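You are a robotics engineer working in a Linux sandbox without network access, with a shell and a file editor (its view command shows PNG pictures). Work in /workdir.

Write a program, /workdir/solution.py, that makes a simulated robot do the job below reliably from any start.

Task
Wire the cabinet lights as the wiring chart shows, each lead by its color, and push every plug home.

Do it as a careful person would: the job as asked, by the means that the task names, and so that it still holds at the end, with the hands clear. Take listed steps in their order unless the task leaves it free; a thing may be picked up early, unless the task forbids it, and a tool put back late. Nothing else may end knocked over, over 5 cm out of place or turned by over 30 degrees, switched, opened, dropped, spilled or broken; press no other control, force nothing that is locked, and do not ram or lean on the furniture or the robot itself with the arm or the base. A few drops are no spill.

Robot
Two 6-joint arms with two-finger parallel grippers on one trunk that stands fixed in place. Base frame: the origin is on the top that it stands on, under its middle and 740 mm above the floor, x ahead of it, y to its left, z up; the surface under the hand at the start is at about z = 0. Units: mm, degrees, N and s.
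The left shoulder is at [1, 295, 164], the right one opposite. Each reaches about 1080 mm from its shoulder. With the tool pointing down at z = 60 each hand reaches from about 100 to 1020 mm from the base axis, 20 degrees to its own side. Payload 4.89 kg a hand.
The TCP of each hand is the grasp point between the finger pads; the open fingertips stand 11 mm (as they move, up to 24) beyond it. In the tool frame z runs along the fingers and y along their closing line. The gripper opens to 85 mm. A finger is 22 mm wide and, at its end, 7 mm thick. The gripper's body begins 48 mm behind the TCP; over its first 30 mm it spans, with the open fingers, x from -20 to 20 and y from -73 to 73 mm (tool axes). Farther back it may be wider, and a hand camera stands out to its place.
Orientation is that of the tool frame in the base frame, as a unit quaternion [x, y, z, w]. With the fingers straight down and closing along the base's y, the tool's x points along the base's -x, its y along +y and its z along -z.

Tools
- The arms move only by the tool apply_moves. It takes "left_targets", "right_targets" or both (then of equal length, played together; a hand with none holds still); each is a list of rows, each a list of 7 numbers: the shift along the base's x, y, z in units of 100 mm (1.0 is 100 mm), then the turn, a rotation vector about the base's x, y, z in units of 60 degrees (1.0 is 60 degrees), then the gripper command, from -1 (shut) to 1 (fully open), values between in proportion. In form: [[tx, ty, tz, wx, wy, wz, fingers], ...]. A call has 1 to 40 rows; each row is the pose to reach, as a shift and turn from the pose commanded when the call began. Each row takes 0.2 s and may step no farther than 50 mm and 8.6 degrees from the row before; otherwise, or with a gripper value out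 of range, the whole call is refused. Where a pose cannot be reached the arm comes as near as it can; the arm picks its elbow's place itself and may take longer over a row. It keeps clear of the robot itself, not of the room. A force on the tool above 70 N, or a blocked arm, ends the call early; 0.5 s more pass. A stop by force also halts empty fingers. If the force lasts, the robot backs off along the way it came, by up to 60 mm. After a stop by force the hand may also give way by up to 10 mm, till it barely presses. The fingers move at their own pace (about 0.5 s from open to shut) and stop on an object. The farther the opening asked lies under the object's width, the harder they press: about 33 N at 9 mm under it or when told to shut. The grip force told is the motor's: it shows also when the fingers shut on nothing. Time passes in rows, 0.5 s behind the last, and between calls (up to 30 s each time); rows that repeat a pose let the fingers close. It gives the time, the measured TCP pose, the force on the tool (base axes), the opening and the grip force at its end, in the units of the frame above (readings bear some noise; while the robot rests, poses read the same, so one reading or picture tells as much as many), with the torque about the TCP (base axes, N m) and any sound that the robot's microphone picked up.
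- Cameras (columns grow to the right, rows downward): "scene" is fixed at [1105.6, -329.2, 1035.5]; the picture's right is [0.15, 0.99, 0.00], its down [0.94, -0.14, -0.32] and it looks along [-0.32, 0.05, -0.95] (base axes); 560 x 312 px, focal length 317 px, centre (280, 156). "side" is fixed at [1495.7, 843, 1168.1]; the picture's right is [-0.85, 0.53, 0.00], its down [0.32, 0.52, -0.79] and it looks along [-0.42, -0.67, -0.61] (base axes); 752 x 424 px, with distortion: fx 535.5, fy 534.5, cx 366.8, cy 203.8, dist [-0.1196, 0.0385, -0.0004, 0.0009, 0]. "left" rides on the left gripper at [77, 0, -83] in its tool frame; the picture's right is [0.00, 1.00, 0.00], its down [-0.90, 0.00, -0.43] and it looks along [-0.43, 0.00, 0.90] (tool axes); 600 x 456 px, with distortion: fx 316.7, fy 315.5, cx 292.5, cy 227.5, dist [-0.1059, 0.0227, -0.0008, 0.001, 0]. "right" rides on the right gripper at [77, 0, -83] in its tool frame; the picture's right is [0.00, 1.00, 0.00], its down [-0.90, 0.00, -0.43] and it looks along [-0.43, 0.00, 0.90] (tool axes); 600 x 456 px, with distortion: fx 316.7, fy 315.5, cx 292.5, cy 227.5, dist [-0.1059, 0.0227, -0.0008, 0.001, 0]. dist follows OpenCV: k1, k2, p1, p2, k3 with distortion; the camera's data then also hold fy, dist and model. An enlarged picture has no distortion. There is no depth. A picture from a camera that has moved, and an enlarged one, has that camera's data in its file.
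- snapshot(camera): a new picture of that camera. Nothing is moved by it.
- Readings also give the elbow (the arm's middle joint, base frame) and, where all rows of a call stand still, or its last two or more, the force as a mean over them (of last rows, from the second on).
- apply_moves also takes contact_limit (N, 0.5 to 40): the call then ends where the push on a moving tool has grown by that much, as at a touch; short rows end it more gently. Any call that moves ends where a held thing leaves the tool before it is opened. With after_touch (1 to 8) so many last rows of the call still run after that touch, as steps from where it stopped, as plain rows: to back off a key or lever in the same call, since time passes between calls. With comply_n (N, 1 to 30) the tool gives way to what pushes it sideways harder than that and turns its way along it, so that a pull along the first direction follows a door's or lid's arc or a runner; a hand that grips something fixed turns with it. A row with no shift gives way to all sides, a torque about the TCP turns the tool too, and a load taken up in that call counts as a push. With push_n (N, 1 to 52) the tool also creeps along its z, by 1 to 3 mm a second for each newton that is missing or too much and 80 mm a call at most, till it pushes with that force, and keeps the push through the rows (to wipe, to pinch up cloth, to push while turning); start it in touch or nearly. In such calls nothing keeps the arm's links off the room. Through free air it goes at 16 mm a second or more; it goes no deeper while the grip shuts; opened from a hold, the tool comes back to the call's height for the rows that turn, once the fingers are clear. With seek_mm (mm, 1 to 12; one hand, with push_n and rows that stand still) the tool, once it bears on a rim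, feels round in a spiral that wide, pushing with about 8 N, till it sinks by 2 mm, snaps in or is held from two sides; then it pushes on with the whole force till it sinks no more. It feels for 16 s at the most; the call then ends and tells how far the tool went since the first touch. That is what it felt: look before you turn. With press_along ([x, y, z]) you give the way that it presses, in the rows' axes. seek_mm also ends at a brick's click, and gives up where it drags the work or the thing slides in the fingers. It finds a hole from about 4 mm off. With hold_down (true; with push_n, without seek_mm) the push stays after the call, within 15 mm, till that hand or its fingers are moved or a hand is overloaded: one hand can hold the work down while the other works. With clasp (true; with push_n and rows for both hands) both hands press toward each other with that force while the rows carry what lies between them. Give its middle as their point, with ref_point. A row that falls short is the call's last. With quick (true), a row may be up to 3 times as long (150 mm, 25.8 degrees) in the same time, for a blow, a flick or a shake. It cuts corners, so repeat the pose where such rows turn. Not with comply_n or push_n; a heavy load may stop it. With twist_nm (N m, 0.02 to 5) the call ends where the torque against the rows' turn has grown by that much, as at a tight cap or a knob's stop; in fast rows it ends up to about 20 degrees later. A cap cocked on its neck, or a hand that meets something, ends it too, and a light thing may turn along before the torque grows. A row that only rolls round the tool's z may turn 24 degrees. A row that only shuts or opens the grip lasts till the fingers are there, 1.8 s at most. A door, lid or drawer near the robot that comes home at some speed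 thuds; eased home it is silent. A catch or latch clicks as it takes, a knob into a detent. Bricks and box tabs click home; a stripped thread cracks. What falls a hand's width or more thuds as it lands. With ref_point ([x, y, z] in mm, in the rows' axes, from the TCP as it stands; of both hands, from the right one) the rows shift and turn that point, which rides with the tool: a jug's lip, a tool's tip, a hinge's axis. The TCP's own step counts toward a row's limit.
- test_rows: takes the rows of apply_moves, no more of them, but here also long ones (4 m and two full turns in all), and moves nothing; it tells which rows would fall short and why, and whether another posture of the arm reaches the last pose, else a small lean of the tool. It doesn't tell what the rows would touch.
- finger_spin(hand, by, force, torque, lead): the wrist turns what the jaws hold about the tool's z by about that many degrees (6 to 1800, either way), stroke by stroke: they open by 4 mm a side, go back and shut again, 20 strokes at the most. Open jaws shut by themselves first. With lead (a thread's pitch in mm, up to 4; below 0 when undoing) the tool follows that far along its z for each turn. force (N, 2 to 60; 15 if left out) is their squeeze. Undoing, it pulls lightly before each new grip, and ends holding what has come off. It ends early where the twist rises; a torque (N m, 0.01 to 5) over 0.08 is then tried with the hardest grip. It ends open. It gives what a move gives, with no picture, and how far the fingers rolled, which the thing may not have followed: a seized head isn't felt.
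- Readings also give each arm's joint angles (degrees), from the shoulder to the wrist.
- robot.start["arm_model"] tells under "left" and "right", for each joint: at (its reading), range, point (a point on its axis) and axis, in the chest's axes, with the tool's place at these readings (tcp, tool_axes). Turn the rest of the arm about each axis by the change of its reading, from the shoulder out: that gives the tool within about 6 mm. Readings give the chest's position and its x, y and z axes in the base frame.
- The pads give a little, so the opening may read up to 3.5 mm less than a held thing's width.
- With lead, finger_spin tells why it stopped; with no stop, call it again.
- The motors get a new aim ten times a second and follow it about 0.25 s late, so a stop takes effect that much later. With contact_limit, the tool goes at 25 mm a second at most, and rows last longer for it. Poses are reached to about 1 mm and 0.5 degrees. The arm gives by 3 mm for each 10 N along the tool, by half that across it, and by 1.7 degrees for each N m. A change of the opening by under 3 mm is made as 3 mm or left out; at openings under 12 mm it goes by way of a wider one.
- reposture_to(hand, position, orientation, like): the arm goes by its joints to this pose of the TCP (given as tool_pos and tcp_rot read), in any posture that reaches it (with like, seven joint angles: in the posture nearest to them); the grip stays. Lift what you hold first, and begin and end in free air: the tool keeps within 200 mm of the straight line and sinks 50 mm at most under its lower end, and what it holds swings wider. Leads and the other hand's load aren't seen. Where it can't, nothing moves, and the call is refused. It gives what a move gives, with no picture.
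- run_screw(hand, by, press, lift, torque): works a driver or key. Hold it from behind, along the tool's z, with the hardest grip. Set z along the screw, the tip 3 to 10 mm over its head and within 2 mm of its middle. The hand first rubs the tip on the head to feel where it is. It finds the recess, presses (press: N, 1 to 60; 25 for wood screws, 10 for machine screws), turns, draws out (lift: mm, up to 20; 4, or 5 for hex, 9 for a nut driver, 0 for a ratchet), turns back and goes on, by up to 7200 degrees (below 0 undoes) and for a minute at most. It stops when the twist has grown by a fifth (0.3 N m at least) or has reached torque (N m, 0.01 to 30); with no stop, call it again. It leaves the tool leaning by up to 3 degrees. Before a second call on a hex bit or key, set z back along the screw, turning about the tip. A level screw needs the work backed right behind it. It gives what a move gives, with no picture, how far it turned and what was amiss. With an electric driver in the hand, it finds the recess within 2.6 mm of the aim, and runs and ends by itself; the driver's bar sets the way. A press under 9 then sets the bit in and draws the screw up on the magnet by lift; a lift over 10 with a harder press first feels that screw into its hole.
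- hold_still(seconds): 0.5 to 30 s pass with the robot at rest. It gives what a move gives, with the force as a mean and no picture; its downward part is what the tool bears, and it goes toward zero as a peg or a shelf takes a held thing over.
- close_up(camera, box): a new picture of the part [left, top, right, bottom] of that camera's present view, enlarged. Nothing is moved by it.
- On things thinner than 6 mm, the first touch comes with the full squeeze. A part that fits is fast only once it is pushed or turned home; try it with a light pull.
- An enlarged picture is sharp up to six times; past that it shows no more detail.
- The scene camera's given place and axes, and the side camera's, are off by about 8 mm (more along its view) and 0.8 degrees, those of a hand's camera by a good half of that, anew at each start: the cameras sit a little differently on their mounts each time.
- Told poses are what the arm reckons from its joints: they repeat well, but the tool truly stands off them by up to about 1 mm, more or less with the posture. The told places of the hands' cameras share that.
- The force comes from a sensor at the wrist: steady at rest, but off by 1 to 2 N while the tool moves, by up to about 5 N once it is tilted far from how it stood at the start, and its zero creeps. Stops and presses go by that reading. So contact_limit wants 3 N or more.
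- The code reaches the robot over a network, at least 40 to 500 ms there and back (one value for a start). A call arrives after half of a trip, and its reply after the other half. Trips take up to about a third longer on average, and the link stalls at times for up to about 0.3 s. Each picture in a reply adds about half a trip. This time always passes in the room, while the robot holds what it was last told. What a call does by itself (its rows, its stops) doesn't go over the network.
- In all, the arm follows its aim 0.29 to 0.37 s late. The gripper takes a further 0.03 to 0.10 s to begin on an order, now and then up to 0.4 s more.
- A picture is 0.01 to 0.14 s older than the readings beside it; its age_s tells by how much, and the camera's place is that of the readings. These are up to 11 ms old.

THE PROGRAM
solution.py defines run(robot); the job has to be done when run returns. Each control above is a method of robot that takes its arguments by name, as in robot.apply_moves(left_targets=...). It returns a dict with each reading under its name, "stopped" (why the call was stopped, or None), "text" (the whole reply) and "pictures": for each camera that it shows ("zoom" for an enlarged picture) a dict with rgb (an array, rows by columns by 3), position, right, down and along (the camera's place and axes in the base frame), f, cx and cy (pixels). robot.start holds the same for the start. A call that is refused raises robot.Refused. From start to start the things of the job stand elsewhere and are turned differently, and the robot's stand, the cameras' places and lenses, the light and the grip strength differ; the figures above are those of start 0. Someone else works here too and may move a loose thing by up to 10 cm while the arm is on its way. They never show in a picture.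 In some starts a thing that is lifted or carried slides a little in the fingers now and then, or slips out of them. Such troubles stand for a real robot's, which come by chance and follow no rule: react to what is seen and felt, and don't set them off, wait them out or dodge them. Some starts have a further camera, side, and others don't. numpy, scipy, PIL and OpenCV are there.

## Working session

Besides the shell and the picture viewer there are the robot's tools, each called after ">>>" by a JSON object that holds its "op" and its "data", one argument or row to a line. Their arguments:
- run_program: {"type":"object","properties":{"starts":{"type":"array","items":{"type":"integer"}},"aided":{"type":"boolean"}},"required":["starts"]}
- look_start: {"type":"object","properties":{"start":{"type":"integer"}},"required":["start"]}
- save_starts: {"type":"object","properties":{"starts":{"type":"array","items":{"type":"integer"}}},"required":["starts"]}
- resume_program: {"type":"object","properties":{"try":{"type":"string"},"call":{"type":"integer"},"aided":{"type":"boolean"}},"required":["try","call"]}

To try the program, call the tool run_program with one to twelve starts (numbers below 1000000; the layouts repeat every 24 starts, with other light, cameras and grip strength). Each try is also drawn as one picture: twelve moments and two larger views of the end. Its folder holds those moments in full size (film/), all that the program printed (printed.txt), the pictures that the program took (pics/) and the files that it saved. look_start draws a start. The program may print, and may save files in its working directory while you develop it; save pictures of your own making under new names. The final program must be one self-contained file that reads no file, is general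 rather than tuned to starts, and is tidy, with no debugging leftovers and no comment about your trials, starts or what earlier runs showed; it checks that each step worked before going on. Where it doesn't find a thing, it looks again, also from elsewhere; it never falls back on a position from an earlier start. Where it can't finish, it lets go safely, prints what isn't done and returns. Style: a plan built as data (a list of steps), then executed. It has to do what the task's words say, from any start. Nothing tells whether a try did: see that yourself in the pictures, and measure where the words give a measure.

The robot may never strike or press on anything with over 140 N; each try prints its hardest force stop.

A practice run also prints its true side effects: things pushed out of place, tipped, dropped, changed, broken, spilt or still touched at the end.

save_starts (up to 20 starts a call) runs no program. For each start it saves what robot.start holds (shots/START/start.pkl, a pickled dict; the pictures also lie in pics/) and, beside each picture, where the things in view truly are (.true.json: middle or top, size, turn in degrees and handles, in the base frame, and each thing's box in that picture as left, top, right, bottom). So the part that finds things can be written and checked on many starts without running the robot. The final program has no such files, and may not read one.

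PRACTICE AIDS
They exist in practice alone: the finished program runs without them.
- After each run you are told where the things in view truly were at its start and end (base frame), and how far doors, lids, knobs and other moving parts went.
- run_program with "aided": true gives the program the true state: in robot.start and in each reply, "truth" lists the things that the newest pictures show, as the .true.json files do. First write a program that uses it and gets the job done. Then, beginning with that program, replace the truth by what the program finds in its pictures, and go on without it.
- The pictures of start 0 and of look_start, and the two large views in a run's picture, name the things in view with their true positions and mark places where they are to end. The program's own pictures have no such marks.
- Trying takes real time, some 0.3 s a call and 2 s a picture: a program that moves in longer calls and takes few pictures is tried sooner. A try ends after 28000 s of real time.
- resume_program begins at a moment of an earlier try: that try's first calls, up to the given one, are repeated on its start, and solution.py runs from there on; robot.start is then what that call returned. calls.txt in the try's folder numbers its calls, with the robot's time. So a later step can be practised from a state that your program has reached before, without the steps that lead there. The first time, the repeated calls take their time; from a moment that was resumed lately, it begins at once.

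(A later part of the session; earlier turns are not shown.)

View /workdir/dev/t.png

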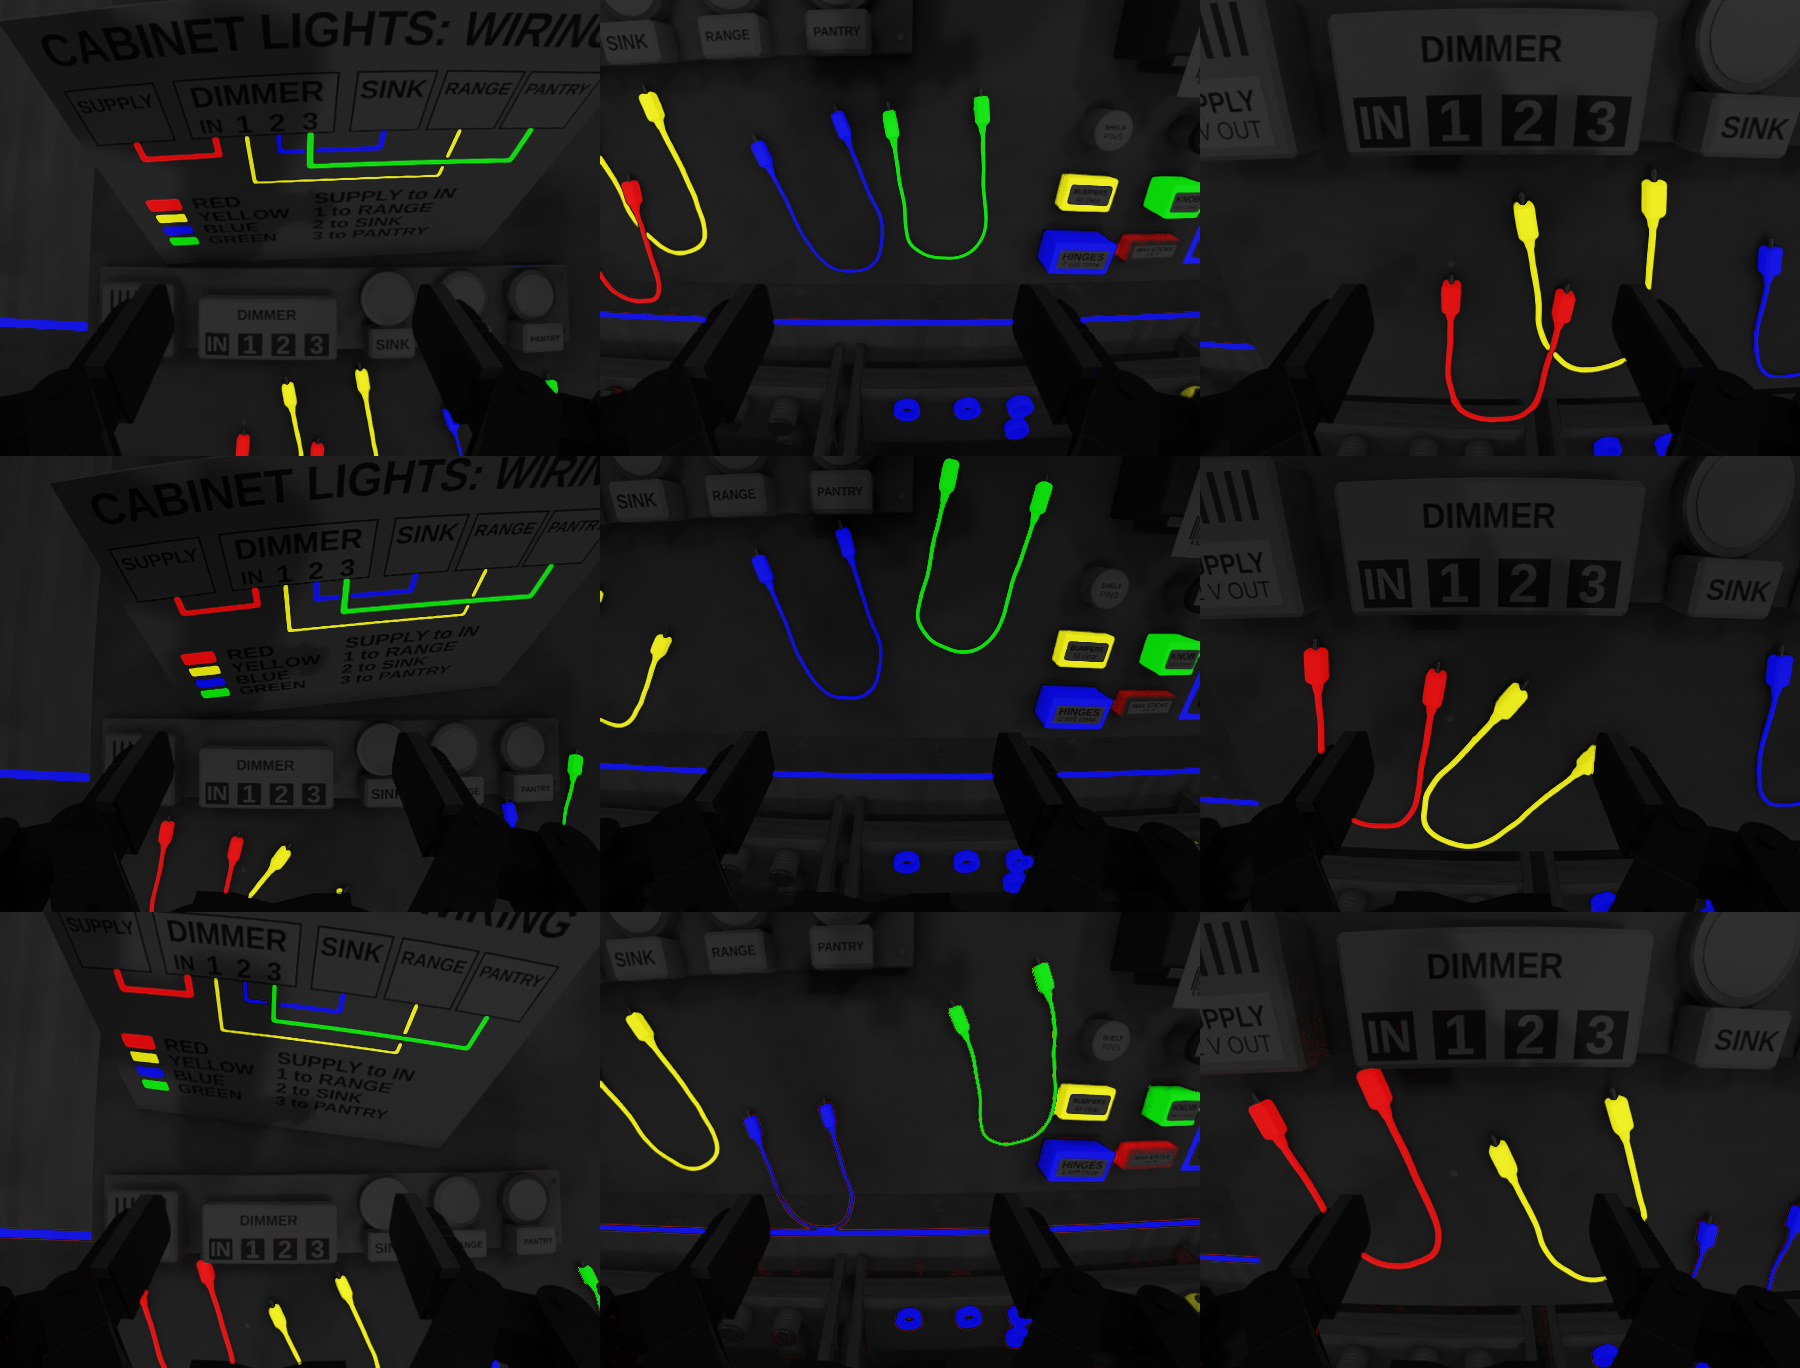

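```bash
cd /workdir && ls -la . src dev runs && cat src/a_head.py src/b_arm.py
```

```text
.:
total 52
drwxr-xr-x  8 agent agent  4096 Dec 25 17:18 .
drwxr-xr-x 22 root  root   4096 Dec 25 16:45 ..
drwxr-xr-x  2 agent agent  4096 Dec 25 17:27 dev
drwxr-xr-x  2 agent agent  4096 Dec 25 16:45 pics
drwxr-xr-x 13 agent agent  4096 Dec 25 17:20 runs
drwxr-xr-x 26 agent agent  4096 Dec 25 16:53 shots
-rw-r--r--  1 agent agent 17851 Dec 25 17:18 solution.py
drwxr-xr-x  2 agent agent  4096 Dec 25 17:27 src
drwxr-xr-x  3 agent agent  4096 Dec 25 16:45 start0

dev:
total 8320
drwxr-xr-x 2 agent agent    4096 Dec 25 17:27 .
drwxr-xr-x 8 agent agent    4096 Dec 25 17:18 ..
-rw-r--r-- 1 agent agent   21378 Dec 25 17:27 S.py
-rw-r--r-- 1 agent agent    2331 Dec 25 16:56 base.py
-rw-r--r-- 1 agent agent    1562 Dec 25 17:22 cal.pkl
-rw-r--r-- 1 agent agent    1521 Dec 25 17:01 cam.py
-rw-r--r-- 1 agent agent     310 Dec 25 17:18 dbg.py
-rw-r--r-- 1 agent agent     739 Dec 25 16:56 e1.py
-rw-r--r-- 1 agent agent    1162 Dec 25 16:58 e2.py
-rw-r--r-- 1 agent agent    1313 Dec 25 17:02 e3.py
-rw-r--r-- 1 agent agent     908 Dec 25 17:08 e4.py
-rw-r--r-- 1 agent agent     579 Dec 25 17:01 g1.py
-rw-r--r-- 1 agent agent     336 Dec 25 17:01 g2.py
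-rw-r--r-- 1 agent agent    2943 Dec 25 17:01 g3.py
-rw-r--r-- 1 agent agent    2182 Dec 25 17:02 g4.py
-rw-r--r-- 1 agent agent 3424679 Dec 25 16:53 m1.png
-rw-r--r-- 1 agent agent 3564764 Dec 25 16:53 m2.png
-rw-r--r-- 1 agent agent     654 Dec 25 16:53 mont.py
-rw-r--r-- 1 agent agent    1418 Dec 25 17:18 s1.py
-rw-r--r-- 1 agent agent 1412042 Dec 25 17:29 t.png
-rw-r--r-- 1 agent agent    1905 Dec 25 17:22 t1.py
-rw-r--r-- 1 agent agent    1390 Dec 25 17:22 t2.py
-rw-r--r-- 1 agent agent    1518 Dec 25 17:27 t3.py
-rw-r--r-- 1 agent agent     629 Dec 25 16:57 tile.py
-rw-r--r-- 1 agent agent     252 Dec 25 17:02 x0.pkl

runs:
total 52
drwxr-xr-x 13 agent agent 4096 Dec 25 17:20 .
drwxr-xr-x  8 agent agent 4096 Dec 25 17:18 ..
drwxr-xr-x  4 agent agent 4096 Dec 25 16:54 003_start0
drwxr-xr-x  4 agent agent 4096 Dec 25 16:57 004_start0
drwxr-xr-x  4 agent agent 4096 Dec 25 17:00 005_start0
drwxr-xr-x  4 agent agent 4096 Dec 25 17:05 006_start0
drwxr-xr-x  4 agent agent 4096 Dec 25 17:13 007_start0
drwxr-xr-x  4 agent agent 4096 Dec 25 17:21 008_start13
drwxr-xr-x  4 agent agent 4096 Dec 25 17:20 008_start15
drwxr-xr-x  4 agent agent 4096 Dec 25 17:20 008_start22
drwxr-xr-x  4 agent agent 4096 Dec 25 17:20 008_start4
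drwxr-xr-x  4 agent agent 4096 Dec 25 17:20 008_start6
drwxr-xr-x  4 agent agent 4096 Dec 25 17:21 008_start9

src:
total 44
drwxr-xr-x 2 agent agent 4096 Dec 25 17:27 .
drwxr-xr-x 8 agent agent 4096 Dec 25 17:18 ..
-rw-r--r-- 1 agent agent 5703 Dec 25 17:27 a_head.py
-rw-r--r-- 1 agent agent 5702 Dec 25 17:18 b_arm.py
-rw-r--r-- 1 agent agent 5428 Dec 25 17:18 c_rail.py
-rw-r--r-- 1 agent agent 3896 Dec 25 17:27 d_color.py
-rw-r--r-- 1 agent agent 6351 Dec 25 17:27 e_plug.py
"""Wire the cabinet lights as the wiring chart shows and push every plug home.

The right hand does the work and its camera does the looking. The program finds the rail, calibrates
the camera on it, finds the sockets, reads the chart, builds a list of steps and carries them out.
Lengths are in mm, angles in degrees and forces in N.
"""
from dataclasses import dataclass

import cv2
import numpy as np
from scipy.ndimage import gaussian_filter1d, map_coordinates
from scipy.optimize import least_squares
from scipy.spatial.transform import Rotation

COLORS = ("red", "yellow", "blue", "green")
SOCKETS = ("SUPPLY", "IN", "1", "2", "3", "SINK", "RANGE", "PANTRY")  # in order, on the rail and the chart
UP = np.array([0.0, 0.0, 1.0])

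# The rail. Its frame: u out of the socket faces, v along them from the dimmer's middle, z up.
RAIL_TOP, RAIL_DEPTH, PLATE_TOP, PLATE_END = 55.3, 105.0, 21.0, 66.0
LABEL_U, LABEL_PITCH, LABEL_HALF = -18.9, 38.0, np.array([12.9, 13.9])
SOCKET_Z, SOCKET_RADIUS = 36.0, 3.35

# The chart. Its frame: origin under the middle of its top edge, x toward its reader.
CHART_TOP, CHART_HALF, CHART_LEAN, TERMINAL_Z = 265.0, 210.0, 29.0, 180.0

# A plug. Its frame: origin in the middle of the body, x toward the cord.
BODY, HALF, PIN, BOOT = 14.0, 7.0, 9.5, 10.0  # half length and half width of the body; lengths
CORD = 370.0

# The hand. Its frame: origin at the TCP, x away from the camera, y the closing line, z toward the wrist.
HAND_IN_TOOL = Rotation.from_euler("y", 180, degrees=True)
CAMERA_IN_HAND = np.array([-77.0, 0.0, 83.0])
FINGERTIP, FINGER_HALF, FULLY_OPEN = 24.0, 11.0, 85.0


class Trouble(Exception):
    """Something did not work."""


def wrap(angle):
    return (angle + 180.0) % 360.0 - 180.0


def ramp(values, low, high):
    return np.clip((values - low) / (high - low), 0, 1)


def grid(origin, across, down, columns, rows):
    """Points of a plane, laid out like the pixels of a picture."""
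    return origin + np.arange(rows)[:, None, None] * down + np.arange(columns)[None, :, None] * across


class Frame:
    """A place and a turn. frame @ other is other, given in frame, in the frame's own parent."""

    def __init__(self, origin, yaw=0.0, pitch=0.0, roll=0.0, rotation=None):
        self.origin = np.array(origin, float)
        if rotation is None:
            rotation = Rotation.from_euler("ZYX", [yaw, pitch, roll], degrees=True)
        self.rotation, self.axes = rotation, rotation.as_matrix()

    @property
    def angles(self):
        return self.rotation.as_euler("ZYX", degrees=True)

    @property
    def yaw(self):
        return float(self.angles[0])

    def world(self, points):
        return np.asarray(points, float) @ self.axes.T + self.origin

    def local(self, points):
        return (np.asarray(points, float) - self.origin) @ self.axes

    def shifted(self, shift):
        return Frame(self.origin + shift, rotation=self.rotation)

    def inverse(self):
        return Frame(self.local([0, 0, 0]), rotation=self.rotation.inv())

    def __matmul__(self, other):
        return Frame(self.world(other.origin), rotation=self.rotation * other.rotation)


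class View:
    """A picture with its camera's geometry. mount corrects the told place: a shift and a turn."""

    def __init__(self, picture, mount):
        self.rgb = np.asarray(picture["rgb"], np.float32)
        self.grey = self.rgb.mean(axis=2)
        self.told_place = np.array(picture["position"], float)
        told = np.array([picture["right"], picture["down"], picture["along"]], float).T
        self.told_axes = Rotation.from_matrix(told).as_matrix()
        self.focal = np.array([picture["f"], picture.get("fy", picture["f"])], float)
        self.centre = np.array([picture["cx"], picture["cy"]], float) - 0.5
        self.dist = np.array(picture.get("dist", np.zeros(5)), float)
        self.colors = {}
        self.remount(mount)

    def remount(self, mount):
        self.place = self.told_place + self.told_axes @ mount[:3]
        self.axes = self.told_axes @ Rotation.from_rotvec(mount[3:], degrees=True).as_matrix()

    def project(self, points):
        """Pixels of these points; those far out of view land far outside the picture."""
        q = (np.asarray(points, float) - self.place) @ self.axes
        depth = np.maximum(q[..., 2], 1e-3)
        x, y = q[..., 0] / depth, q[..., 1] / depth
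        k1, k2, p1, p2, k3 = self.dist
        r2 = np.minimum(x * x + y * y, 2.5)
        gain = 1 + r2 * (k1 + r2 * (k2 + r2 * k3))
        bent = np.stack([x * gain + 2 * p1 * x * y + p2 * (r2 + 2 * x * x),
                         y * gain + p1 * (r2 + 2 * y * y) + 2 * p2 * x * y], axis=-1)
        return np.clip(bent * self.focal + self.centre, -9999, 9999)

    def rays(self, pixels):
        """Directions through these pixels, in the camera's own axes."""
        pixels = np.asarray(pixels, float)
        flat = ((pixels - self.centre) / self.focal).reshape(-1, 1, 2)
        straight = cv2.undistortPointsIter(flat, np.eye(3), self.dist, None, None, (3, 30, 1e-9))
        return np.concatenate([straight.reshape(pixels.shape), np.ones(pixels.shape[:-1] + (1,))], axis=-1)

    def hit(self, rays, point, normal):
        """Where these rays meet a plane."""
        ways = rays @ self.axes.T
        return self.place + ways * (((point - self.place) @ normal) / (ways @ normal))[..., None]

    def sample(self, image, points, outside=0.0):
        """The image's values at a grid of points."""
        pixels = self.project(points).astype(np.float32)
        return cv2.remap(image, pixels[..., 0], pixels[..., 1], cv2.INTER_LINEAR,
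                         borderMode=cv2.BORDER_CONSTANT, borderValue=outside)


class Arm:
    """One arm: moves it to absolute poses and knows which poses it can take."""

    def __init__(self, robot, side):
        self.robot, self.side, self.reply = robot, side, robot.start
        self.model = robot.start["arm_model"][side]
        self.chest = np.array(robot.start["chest position"], float)
        self.aim, self.aim_rotation = self.position, self.rotation
        self.aim_opening = min(self.opening, FULLY_OPEN)
        self.heard = ""

    def reading(self, name):
        return np.array(self.reply[f"{self.side}_{name}"], float)

    @property
    def position(self):
        return self.reading("tool_pos")

    @property
    def rotation(self):
        return Rotation.from_quat(self.reading("tcp_rot"))

    @property
    def force(self):
        return self.reading("contact_force")

    @property
    def opening(self):
        return float(self.reading("opening"))

    @property
    def yaw(self):
        """The aimed yaw, counted as the wrist has turned to it."""
        joints = self.reading("joint angles")
        closing = self.aim_rotation.apply([0, 1, 0])
        wrist = joints[0] - joints[6]
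        return wrist + wrap(np.degrees(np.arctan2(-closing[0], closing[1])) - wrist)

    def move(self, *poses, step=45.0, rest=0, **options):
        """Go through the poses (position, rotation, opening; None keeps one). True if not stopped."""
        rows, (place, rotation, opening) = [], (self.aim, self.aim_rotation, self.aim_opening)
        for pose in poses:
            goal, goal_rotation, goal_opening = (*pose, None, None)[:3]
            goal = place if goal is None else np.asarray(goal, float)
            goal_rotation = rotation if goal_rotation is None else goal_rotation
            opening = opening if goal_opening is None else goal_opening
            turn = (goal_rotation * rotation.inv()).as_rotvec()
            count = int(np.ceil(max(np.linalg.norm(goal - place) / step, np.degrees(np.linalg.norm(turn)) / 8, 0.5)))
            rows += [(place + (goal - place) * part, Rotation.from_rotvec(turn * part) * rotation, opening)
                     for part in np.arange(1, count + 1) / count]
            place, rotation = goal, goal_rotation
        rows += rows[-1:] * rest
        self.heard = ""
        while rows:
            count = 1
            while count < min(len(rows), 40) and (rows[count][1] * self.aim_rotation.inv()).magnitude() < 2.9:
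                count += 1
            if not self.play(rows[:count], options):
                return False
            rows = rows[count:]
        return True

    def play(self, rows, options):
        targets = [[*((place - self.aim) / 100).tolist(),
                    *((rotation * self.aim_rotation.inv()).as_rotvec(degrees=True) / 60).tolist(),
                    float(np.clip(2 * opening / FULLY_OPEN - 1, -1, 1))] for place, rotation, opening in rows]
        self.reply = self.robot.apply_moves(**{f"{self.side}_targets": targets}, **options)
        self.heard += " ".join(line for line in self.reply["text"].splitlines() if line.startswith("heard"))
        self.aim, self.aim_rotation, self.aim_opening = rows[-1]
        if self.reply["stopped"]:
            self.aim, self.aim_rotation = self.position, self.rotation
        log_move(self, options)  #DEBUG
        return not self.reply["stopped"]

    def rezero(self):
        """In free air the tool stands where it is commanded to: drop any drift of the aim."""
        if np.linalg.norm(self.aim - self.position) > 1.2:
            self.aim = self.position
        if np.degrees((self.aim_rotation * self.rotation.inv()).magnitude()) > 0.6:
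            self.aim_rotation = self.rotation

    def chain(self, angles):
        """Joint points, joint axes, tool position and tool rotation at these joint angles."""
        turn, shift, points, axes = Rotation.identity(), self.chest, [], []
        for angle, zero, point, axis in zip(angles, self.model["at"], self.model["point"], self.model["axis"]):
            points.append(turn.apply(point) + shift)
            axes.append(turn.apply(axis))
            spin = Rotation.from_rotvec(axes[-1] * (angle - zero), degrees=True)
            turn, shift = spin * turn, spin.apply(shift - points[-1]) + points[-1]
        tool = turn * Rotation.from_matrix(np.array(self.model["tool_axes"]).T)
        return np.array(points), np.array(axes), turn.apply(self.model["tcp"]) + shift, tool

    def posture(self, position, rotation):
        """Joint angles for a pose, or None where the elbow would be all but straight."""
        angles = np.array(self.model["at"], float)
        for _ in range(40):
            points, axes, tcp, tool = self.chain(angles)
            error = np.concatenate([position - tcp, 300 * (rotation * tool.inv()).as_rotvec()])
            if np.linalg.norm(error) < 0.5:
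                return angles
            jacobian = np.hstack([np.cross(axes, tcp - points), 300 * axes]).T
            change = np.degrees(np.linalg.lstsq(jacobian, error, rcond=None)[0])
            angles += change * min(1.0, 25 / np.abs(change).max())
            angles[3] = max(angles[3], 22.0)
        return None

    def links(self, angles):
        """Spheres (x, y, z, radius) that cover the upper arm, the elbow, the forearm and the wrist."""
        points, axes, _, _ = self.chain(angles)
        outer_elbow = points[3] + axes[3] * ((points[1] - points[3]) @ axes[3])
        parts = ((points[1], outer_elbow, 60), (outer_elbow, points[3], 65), (points[3], points[4], 48),
                 (points[4], points[5], 55), (points[5], points[6], 55))
        return np.vstack([np.linspace([*a, radius], [*b, radius], 12) for a, b, radius in parts])
```

```bash
cd /workdir && cat src/c_rail.py src/d_color.py src/e_plug.py
```

```text
# ---------------------------------------------------------------- the rail and its sockets

def match_labels(view, around, reach, yaws):
    """Find the dimmer's row of four dark labels near a guess of the rail. Gives (score, rail)."""
    inner = np.log(cv2.GaussianBlur(view.grey, (0, 0), 0.7) + 10)
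    pattern = np.ones((34, 158), np.float32)
    for k in range(4):
        pattern[4:30, 8 + 38 * k:36 + 38 * k] = 0
    best = (-1.0, around)
    for yaw in yaws:
        frame = Frame(around.origin, around.yaw + yaw)
        corner = frame.world([LABEL_U - 16.5 - reach[0], -78.5 - reach[1], RAIL_TOP])
        points = grid(corner, frame.axes[:, 1], frame.axes[:, 0], 158 + 2 * reach[1], 34 + 2 * reach[0])
        flat = cv2.morphologyEx(view.sample(inner, points, 4.0), cv2.MORPH_OPEN, np.ones((1, 7), np.uint8))
        scores = cv2.matchTemplate(flat, pattern, cv2.TM_CCOEFF_NORMED)
        scores *= cv2.matchTemplate(flat, pattern, cv2.TM_CCOEFF) > 0.08 * pattern.size
        _, score, _, (column, row) = cv2.minMaxLoc(scores)
        if score > best[0]:
            best = (score, Frame(frame.world([row - reach[0], column - reach[1], 0]), frame.yaw))
    return best


def label_edges(view, rail, reach):
    """Points on the labels' edges: their rays, the axis across each edge and its place on that axis."""
    pixels, axes, places = [], [], []
    offsets = np.arange(-reach, reach + 0.01, 0.1)
    for k in range(4):
        middle = np.array([LABEL_U, (k - 1.5) * LABEL_PITCH, RAIL_TOP])
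        for axis, sign in ((0, 1), (0, -1), (1, 1), (1, -1)):
            for along in (-9, -3, 3, 9):
                points = np.tile(middle, (len(offsets), 1))
                points[:, 1 - axis] += along
                points[:, axis] += sign * (LABEL_HALF[axis] + offsets)
                line = view.project(rail.world(points))
                profile = map_coordinates(view.grey, line[:, ::-1].T, order=1, cval=np.nan)
                slope = gaussian_filter1d(profile, 5, order=1, mode="nearest")
                peak = int(np.argmax(slope))
                if np.isnan(profile).any() or not 3 < peak < len(offsets) - 4:
                    continue
                if profile[peak:].max() > 1.5 * profile[:peak].min() + 10:
                    pixels.append(line[peak])
                    axes.append(axis)
                    places.append(middle[axis] + sign * LABEL_HALF[axis])
    if len(pixels) < 16:
        return None
    return view.rays(pixels), np.array(axes), np.array(places)


def find_holes(view, rail):
    """Rays to the dark round holes that show in the plane of the socket faces."""
    pitch = 0.5
    points = grid(rail.world([0, -320, SOCKET_Z + 14]), rail.axes[:, 1] * pitch, -UP * pitch, 1640, 57)
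    face = view.sample(view.grey, points)
    radius = np.hypot(*np.mgrid[-13:14, -13:14]) * pitch
    disc = (radius > SOCKET_RADIUS).astype(np.float32)
    scores = cv2.matchTemplate(cv2.copyMakeBorder(face, *[13] * 4, cv2.BORDER_REPLICATE), disc, cv2.TM_CCOEFF_NORMED)
    peaks = (scores > 0.72) & (scores == cv2.dilate(scores, np.ones((21, 21), np.uint8)))
    holes = []
    for row, column in zip(*np.nonzero(peaks[13:-13, 13:-13])):
        patch = face[row:row + 27, column:column + 27]
        rim, core = patch[(radius > 5) & (radius < 6.6)], patch[radius < 2].mean()
        if core < 0.7 * np.percentile(rim, 5) and np.median(rim) - core > 10:
            weight = np.clip(np.median(rim) * 0.8 - patch, 0, None) * (radius < 5)
            holes.append(np.tensordot(weight, points[row:row + 27, column:column + 27], 2) / weight.sum())
    return view.rays(view.project(holes)) if holes else np.zeros((0, 3))


def on_face(view, rays, rail):
    return rail.local(view.hit(rays, rail.origin, rail.axes[:, 0]))


def group_holes(views, holes, rail):
    """Sort the holes of all views into sockets. Gives the sockets' v, in order."""
    found = [on_face(view, rays, rail) for view, rays in zip(views, holes)]
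    along = np.sort([v for _, v, z in np.vstack(found) if abs(z - SOCKET_Z) < 4])
    groups = np.split(along, np.nonzero(np.diff(along) > 10)[0] + 1)
    return np.array([np.median(group) for group in groups if len(group)])


def adjust(mount, rail, sockets, edge_sets, hole_sets):
    """Fit the camera's mount, the rail and its sockets to all that was seen. Also gives the misfit."""
    matched = []
    for view, rays in hole_sets:
        seen = on_face(view, rays, rail)
        gaps = np.hypot(seen[:, 1:2] - sockets, seen[:, 2:3] - SOCKET_Z)
        near = gaps.min(axis=1) < 5
        matched.append((view, rays[near], gaps.argmin(axis=1)[near]))

    def misfit(x):
        trial, parts = Frame([x[6], x[7], 0], x[8]), [x[:3] / 30, x[3:6] / 3]
        for view, (rays, axes, places) in edge_sets:
            view.remount(x[:6])
            seen = trial.local(view.hit(rays, RAIL_TOP * UP, UP))
            parts.append((seen[np.arange(len(axes)), axes] - places) * 150 / (view.place[2] - RAIL_TOP))
        for view, rays, index in matched:
            view.remount(x[:6])
            seen = on_face(view, rays, trial)
            parts += [2 * (seen[:, 1] - x[9:][index]), 2 * (seen[:, 2] - SOCKET_Z)]
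        return np.concatenate(parts)

    fit = least_squares(misfit, [*mount, *rail.origin[:2], rail.yaw, *sockets], loss="cauchy", f_scale=0.7)
    return fit.x[:6], Frame([*fit.x[6:8], 0], fit.x[8]), fit.x[9:], float(np.median(np.abs(fit.fun)))


# ---------------------------------------------------------------- colors and the chart

class Palette:
    """Tells the leads' colors apart under the present light, with the dimmer's top as white."""

    def __init__(self, view, rail):
        top = view.sample(view.rgb, grid(rail.world([-62, -70, RAIL_TOP]), rail.axes[:, 1], rail.axes[:, 0], 140, 25))
        top = top.reshape(-1, 3)
        white = np.median(top[top.sum(axis=1) >= np.median(top.sum(axis=1))], axis=0)
        self.gain = (white.mean() / white).astype(np.float32)
        bench = view.sample(view.rgb, grid(rail.world([30, -150, 0]), rail.axes[:, 1], rail.axes[:, 0], 400, 100))
        self.bench_yellow = float(np.median(self.scores(bench)["yellow"]))

    def scores(self, rgb):
        red, green, blue = cv2.split(rgb * self.gain)
        scale = np.maximum(np.maximum(red, green), blue) + 20
        return {"red": np.minimum(red - 2 * green + blue, red - blue) / scale,
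                "yellow": (np.minimum(green, 3 * red - 2 * green) - blue) / scale,
                "blue": (blue - np.maximum(red, green)) / scale,
                "green": (green - np.maximum(red, blue)) / scale}

    def paint(self, view):
        """Give the view a soft mask, 0 to 1, for each color."""
        scores = self.scores(cv2.GaussianBlur(view.rgb, (0, 0), 0.6))
        limits = {"red": (0.08, 0.28), "yellow": (self.bench_yellow + 0.09, self.bench_yellow + 0.21),
                  "blue": (0.06, 0.24), "green": (0.03, 0.21)}
        view.colors = {color: ramp(scores[color], *limits[color]) for color in COLORS}
        return view


def read_chart(view, rail):
    """Follow the chart's colored lines. Gives ({color: its two sockets}, the chart's frame), or None."""
    ways = {}
    for color, mask in view.colors.items():
        ink = (mask > 0.35).astype(np.uint8)
        patches = cv2.dilate(cv2.morphologyEx(ink, cv2.MORPH_OPEN, np.ones((8, 14), np.uint8)), np.ones((9, 9), np.uint8))
        _, pieces, sizes, _ = cv2.connectedComponentsWithStats(ink & (1 - patches))
        long_enough = np.maximum(sizes[:, cv2.CC_STAT_WIDTH], sizes[:, cv2.CC_STAT_HEIGHT]) >= 15
        rows, columns = np.nonzero((pieces > 0) & long_enough[pieces])
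        if len(rows) < 30:
            return None
        rays = view.rays(np.stack([columns, rows], axis=1))
        behind = rail.local(view.hit(rays, PLATE_TOP * UP, UP))[:, 0] < -RAIL_DEPTH - 25
        ways[color] = rays[behind]
    if min(len(rays) for rays in ways.values()) < 30:
        return None

    # The lines run level, so they line up best when seen along the board; their tops give its place.
    level = view.hit(np.vstack(list(ways.values())), TERMINAL_Z * UP, UP)
    yaws = rail.yaw + np.arange(-35, 35.1, 0.5)
    depths = [Frame([0, 0, 0], yaw).local(level)[:, 0] for yaw in yaws]
    best = int(np.argmax([np.sum(np.bincount(((depth - depth.min()) / 2).astype(int)) ** 2.0) for depth in depths]))
    slope = np.tan(np.radians(CHART_LEAN))
    across = Frame([0, 0, 0], yaws[best])
    top_edge = np.percentile(depths[best], 1) - (CHART_TOP - TERMINAL_Z) * slope
    ends = []
    for color, rays in ways.items():
        ink = across.local(view.hit(rays, across.world([top_edge, 0, CHART_TOP]), across.world([1, 0, slope])))
        ink = ink[ink[:, 2] > TERMINAL_Z - 58]
        stubs = np.sort(ink[ink[:, 2] > TERMINAL_Z - 9, 1])
        stubs = [group for group in np.split(stubs, np.nonzero(np.diff(stubs) > 8)[0] + 1) if len(group) > 3]
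        if len(stubs) != 2 or np.abs(np.percentile(ink[:, 1], [2, 98]) - [s.mean() for s in stubs]).max() > 8:
            return None
        ends += [(stub.mean(), color) for stub in stubs]
    ends.sort()
    wiring = {color: [index for index, end in enumerate(ends) if end[1] == color] for color in COLORS}
    return wiring, Frame(across.world([top_edge, (ends[0][0] + ends[-1][0]) / 2, 0]), yaws[best])


# ---------------------------------------------------------------- plugs in pictures

def ring(x, radius):
    angles = np.arange(12) * np.pi / 6
    return np.stack([np.full(12, x), radius * np.cos(angles), radius * np.sin(angles)], axis=1)


def octagon(x, half):
    return np.array([[x, a * y, b * z] for y, z in ((half, half - 2), (half - 2, half)) for a in (1, -1) for b in (1, -1)])


BODY_SHAPE = np.vstack([octagon(-BODY, HALF - 1.5), octagon(2 - BODY, HALF), octagon(BODY - 2, HALF), octagon(BODY, HALF - 1.5)])
BOOT_SHAPE = np.vstack([ring(BODY, 4.0), ring(BODY + BOOT, 2.9)])
CORD_SHAPE = np.vstack([ring(BODY + BOOT, 1.75), ring(BODY + BOOT + 6, 1.75)])
PIN_SHAPE = np.vstack([ring(-BODY, 2.75), ring(2.5 - BODY - PIN, 2.75), ring(-BODY - PIN, 1.6)])


@dataclass
class Plug:
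    color: str
    frame: Frame
    match: float


def cover(view, points, pixels, soft):
    """How far these pixels lie in the outline of a convex thing, 0 to 1, over an edge so many pixels soft."""
    corners = view.project(points)
    corners = corners[cv2.convexHull(corners.astype(np.float32), returnPoints=False)[:, 0]]
    sides = np.roll(corners, -1, axis=0) - corners
    normals = sides[:, ::-1] * [1, -1] / (np.linalg.norm(sides, axis=1, keepdims=True) + 1e-9)
    outside = (pixels @ normals.T - np.sum(corners * normals, axis=1)).max(axis=1)
    return np.clip(0.5 - outside / soft, 0, 1)


def outline(view, frame, pixels, soft):
    """The colored part of a plug at this frame, as the view would show it."""
    body, boot, cord, pin = (cover(view, frame.world(shape), pixels, soft)
                             for shape in (BODY_SHAPE, BOOT_SHAPE, CORD_SHAPE, PIN_SHAPE))
    colored = np.maximum(body, np.maximum(boot, cord))
    return colored * (1 - pin) if frame.local(view.place)[0] < -BODY else colored


def fit_plug(view, color, frame_at, count, hidden=()):
    """Fit the count parameters of frame_at, from zero, to the picture. hidden: convex things in the way."""
    numbers, plug = np.zeros(count), None
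    scale = view.focal[0] / np.linalg.norm(frame_at(numbers).origin - view.place)
    others = np.max([mask for name, mask in view.colors.items() if name != color], axis=0)
    for soft in (5.0, max(1.2, 2.0 / scale)):
        frame, stride = frame_at(numbers), max(1, int(0.4 * scale))
        margin = 2.0 + soft
        around = frame.world([[x, y, z] for x in (-BODY - PIN - 2, BODY + BOOT + 4) for y in (-HALF - margin, HALF + margin)
                              for z in (-HALF, HALF)])
        corners = view.project(around)
        low = np.clip(corners.min(axis=0), 0, view.grey.shape[::-1]).astype(int)
        high = np.clip(corners.max(axis=0), 0, view.grey.shape[::-1]).astype(int)
        pixels = np.mgrid[low[0]:high[0]:stride, low[1]:high[1]:stride].reshape(2, -1).T
        weight = cover(view, around, pixels, 1.0) * (1 - others[pixels[:, 1], pixels[:, 0]])
        for thing in hidden:
            weight *= 1 - cover(view, thing, pixels, 1.0)
        pixels, weight = pixels[weight > 0.3], weight[weight > 0.3]
        if len(pixels) < 150:
            return Plug(color, frame, 0.0)
        seen = cv2.GaussianBlur(view.colors[color], (0, 0), 0.28 * soft * scale)[pixels[:, 1], pixels[:, 0]]
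        numbers = least_squares(lambda x: weight * (outline(view, frame_at(x), pixels, soft * scale) - seen), numbers,
                                loss="soft_l1", f_scale=0.3, method="dogbox", xtol=1e-3, ftol=1e-4, max_nfev=25).x
        drawn = outline(view, frame_at(numbers), pixels, soft * scale)
        match = np.sum(weight * np.minimum(drawn, seen)) / (np.sum(weight * np.maximum(drawn, seen)) + 1e-6)
        plug = Plug(color, frame_at(numbers), float(match))
    return plug


def fit_lying(view, color, guess, hidden=()):
    """A plug that lies level near this guess."""
    return fit_plug(view, color, lambda x: guess @ Frame([x[0], x[1], 0], 3 * x[2]), 3, hidden)


def plug_patterns():
    """Top views of a plug at every 15 degrees: positive on it, negative around it."""
    x, y = np.mgrid[-32:33, -32:33]
    for yaw in range(0, 360, 15):
        along, across, _ = np.moveaxis(Frame([0, 0, 0], yaw).local(np.stack([x, y, 0 * x], axis=-1)), -1, 0)
        body = (np.abs(along) <= BODY) & (np.abs(across) <= HALF)
        tail = (along > BODY) & (along < 32) & (np.abs(across) <= 2.5)
        near = ((np.abs(along) <= BODY + 4) & (np.abs(across) <= HALF + 4)) | ((along > 0) & (np.abs(across) <= 7))
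        around = (np.abs(along) < 28) & (np.abs(across) < 17) & ~near
        yield yaw, ((body | tail) / np.sum(body | tail) - around / np.sum(around)).astype(np.float32)


def find_plugs(view, rail):
    """All plugs that lie on the bench in this view."""
    points = grid(rail.world([-200, -420, HALF]), rail.axes[:, 1], rail.axes[:, 0], 1140, 540)
    patterns, plugs = list(plug_patterns()), []
    for color in COLORS:
        flat = view.sample(view.colors[color], points)
        blobs = cv2.GaussianBlur(flat, (0, 0), 5)
        seeds = (blobs > 0.42) & (blobs == cv2.dilate(blobs, np.ones((9, 9), np.uint8))) & (cv2.blur(flat, (41, 41)) < 0.62)
        padded = cv2.copyMakeBorder(flat, *[44] * 4, cv2.BORDER_CONSTANT)
        for row, column in zip(*np.nonzero(seeds)):
            if any(plug.color == color and np.all(np.abs(plug.frame.local(points[row, column])) < [BODY + 3, HALF + 3, 9])
                   for plug in plugs):
                continue
            patch = padded[row:row + 89, column:column + 89]
            score, (right, down), yaw = max((*cv2.minMaxLoc(cv2.matchTemplate(patch, pattern, cv2.TM_CCORR))[1::2], yaw)
                                            for yaw, pattern in patterns)
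            if score < 0.45:
                continue
            middle = points[row, column] + rail.axes @ [down - 12, right - 12, 0]
            plug = max((fit_lying(view, color, Frame(middle, rail.yaw + yaw + turn)) for turn in (0, 180)),
                       key=lambda fitted: fitted.match)
            ends = view.project(plug.frame.world([[-BODY, 0, 0], [BODY + BOOT, 0, 0]]))
            whole = np.all((ends > 3) & (ends < np.array(view.grey.shape[::-1]) - 3))
            if whole and plug.match > 0.6 and all(np.linalg.norm(plug.frame.origin - other.frame.origin) > 10 for other in plugs):
                plugs.append(plug)
    return plugs
```

```bash
cd /workdir && cat dev/t1.py dev/t3.py dev/s1.py dev/dbg.py dev/tile.py; nproc; free -g
```

```text
import sys; sys.path.insert(0,'/workdir')
import pickle,numpy as np,time,cv2
import solution as S
np.set_printoptions(suppress=True,precision=2,linewidth=170)
res={}
for st in (13,9,15,4,22,6):
    O=pickle.load(open(f'/workdir/runs/008_start{st}/out.pkl','rb'))
    t=time.time()
    mount=np.zeros(6)
    V={k:S.View(O[k],mount) for k in O}
    sc,rail=S.match_labels(V['over'],S.Frame([700,-440,0],0),(200,300),np.arange(-24,25,2))
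    es=[];scs=[]
    for k in ('over','chart','top','s2'):
        V[k].remount(mount)
        sc,r=S.match_labels(V[k],rail,(25,25),(-2,0,2)); e=S.label_edges(V[k],r,3) if sc>0.55 else None
        scs.append((round(sc,2),e and len(e[0])))
        if e: es.append((V[k],e))
    mount,rail,_,mis=S.adjust(mount,rail,[],es,[])
    print(st,scs,mount,rail.origin,round(rail.yaw,2),round(mis,2))
    for v in V.values(): v.remount(mount)
    hv=[V[k] for k in ('s1','s2','s3')]
    hs=[S.find_holes(v,rail) for v in hv]
    so=S.group_holes(hv,hs,rail)
    es=[(v,S.label_edges(v,rail,2)) for v,_ in es]
    mount,rail,so,mis=S.adjust(mount,rail,so,es,list(zip(hv,hs)))
    print('   ',[len(h) for h in hs],mount,rail.origin,round(rail.yaw,2),so,round(mis,2),round(time.time()-t,1))
    res[st]=(mount,rail.origin,rail.yaw,so)
    if st in(4,):
        for v in V.values(): v.remount(mount)
        ims=[]
        for k,z in (('over',20),('s3',20),('p1',20)):
            G=S.grid(rail.world([-130,-250,z]),rail.axes[:,1]*.5,rail.axes[:,0]*.5,1400,320); im=V[k].sample(V[k].rgb,G)
            for v in range(-250,450,50): cv2.line(im,((v+250)*2,0),((v+250)*2,320),(255,0,255),1); cv2.putText(im,str(v),((v+250)*2+2,10),0,.4,(255,255,255))
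            for u in (-100,0): cv2.line(im,(0,(u+130)*2),(1400,(u+130)*2),(255,0,255),1)
            ims.append(im)
        cv2.imwrite('/workdir/dev/t.png',np.vstack(ims)[:,:,::-1])
pickle.dump(res,open('/workdir/dev/cal.pkl','wb'))
import pickle,numpy as np,time,cv2
import S
np.set_printoptions(suppress=True,precision=2,linewidth=170)
cal=pickle.load(open('/workdir/dev/cal.pkl','rb'))
ims=[]
def show(v):
    c=v.colors; return np.clip(np.stack([c['red']+c['yellow'],c['green']+c['yellow'],c['blue']],-1)*255*.8+v.grey[...,None]*.2,0,255).astype(np.uint8)
for st in cal:
    O=pickle.load(open(f'/workdir/runs/008_start{st}/out.pkl','rb'))
    rail=S.Frame(cal[st][1],cal[st][2]); V={k:S.View(O[k],cal[st][0]) for k in O}
    pal=S.Palette(V['over'],rail)
    for v in V.values(): pal.paint(v)
    t=[t for t in O['chart']['truth'] if t['name']=='wiring chart'][0]
    r=S.read_chart(V['chart'],rail)
    print(st,pal.gain,round(pal.bench_yellow,2),r and (r[0],r[1].local(t['centre']),r[1].yaw+90-t['yaw']))
    for k in ('over','p1','p2','top','s3'):
        t0=time.time(); ps=S.find_plugs(V[k],rail); out=[]
        for p in ps:
            tr=min([t for t in O[k]['truth'] if t['name']==p.color+' plug'],key=lambda t:np.linalg.norm(p.frame.origin-t['centre']),default=None)
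            if tr is None: out.append((p.color,'none')); continue
            d=np.linalg.norm(p.frame.origin-tr['centre']); dy=S.wrap(p.frame.yaw+90-tr['yaw'])
            out.append(f'{p.color[0]} {d:.1f} {dy:.0f} m{p.match:.2f}'+('!!!' if d>3 or abs(dy)>8 else ''))
        print('   ',k,round(time.time()-t0,1),out)
    if st in (13,6,22): ims.append(np.hstack([show(V[k]) for k in ('chart','p1','top')]))
cv2.imwrite('/workdir/dev/t.png',np.vstack(ims)[:,:,::-1])
def run(robot):
    import pickle
    left, arm = Arm(robot, 'left'), Arm(robot, 'right')
    left.move(([*left.aim[:2], 420],), ([400, 260, 420],))
    arm.move(([*arm.aim[:2], max(arm.aim[2], 360)],), ([680, -440, 360], tool_rotation(0)))
    mount = np.zeros(6); pics = {}
    def snap(name):
        p = robot.snapshot(camera='right'); pics[name] = p['pictures']['right']; pics[name]['truth'] = p.get('truth')
        return View(pics[name], mount)
    def look(name, cam, yaw, lean):
        R = tool_rotation(yaw, lean); tcp = cam - R.apply(CAMERA_IN_TOOL)
        print(name, arm.posture(tcp, R))
        arm.move((tcp, R)); return snap(name)
    v = snap('over')
    score, rail = match_labels(v, Frame([700, -440, 0], 0), (200, 300), np.arange(-24, 25, 2))
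    print(score, rail.origin, rail.yaw)
    if score > 0.5:
        look('chart', rail.world([-120, 30, 430]), rail.yaw, 30)
        look('top', rail.world([-40, 0, 230]), rail.yaw, 0)
        look('s0', rail.world([100, -30, 230]), rail.yaw - 70, 0)
        look('s1', rail.world([120, -40, 200]), rail.yaw - 140, -20)
        look('s2', rail.world([120, 110, 200]), rail.yaw - 140, -20)
        look('s3', rail.world([120, 350, 200]), rail.yaw - 140, -20)
        arm.move((None, tool_rotation(-70)))
        look('p1', rail.world([20, 380, 360]), 0, 0)
        look('p2', rail.world([20, 0, 360]), 0, 0)
    pickle.dump(pics, open('out.pkl', 'wb'))

def log_move(a, options):
    r = a.reply
    e = a.position - a.aim
    print('  t', r['time_s'], a.side[0], 'pos', a.position, 'err', e.round(1), 'F', a.force, 'open', a.opening,
          'j', a.reading('joint angles')[[0, 3, 6]], options or '', a.heard, ('STOP ' + r['stopped']) if r['stopped'] else '')

import sys,cv2,numpy as np
out=sys.argv[1]; n=int(sys.argv[2]); sc=float(sys.argv[3])
ims=[]
for f in sys.argv[4:]:
    im=cv2.imread(f); im=cv2.resize(im,None,fx=sc,fy=sc,interpolation=cv2.INTER_AREA if sc<1 else cv2.INTER_CUBIC)
    cv2.putText(im,'/'.join(f.split('/')[-3:]).replace('runs/','').replace('.png',''),(3,14),0,0.45,(255,0,255),1,cv2.LINE_AA); ims.append(im)
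H=max(i.shape[0] for i in ims);W=max(i.shape[1] for i in ims)
ims=[cv2.copyMakeBorder(i,0,H-i.shape[0],0,W-i.shape[1],0) for i in ims]
while len(ims)%n: ims.append(ims[0]*0)
cv2.imwrite(out,np.vstack([np.hstack(ims[k:k+n]) for k in range(0,len(ims),n)]))
2
               total        used        free      shared  buff/cache   available
Mem:               3           0           3           0           0           3
Swap:              0           0           0
```

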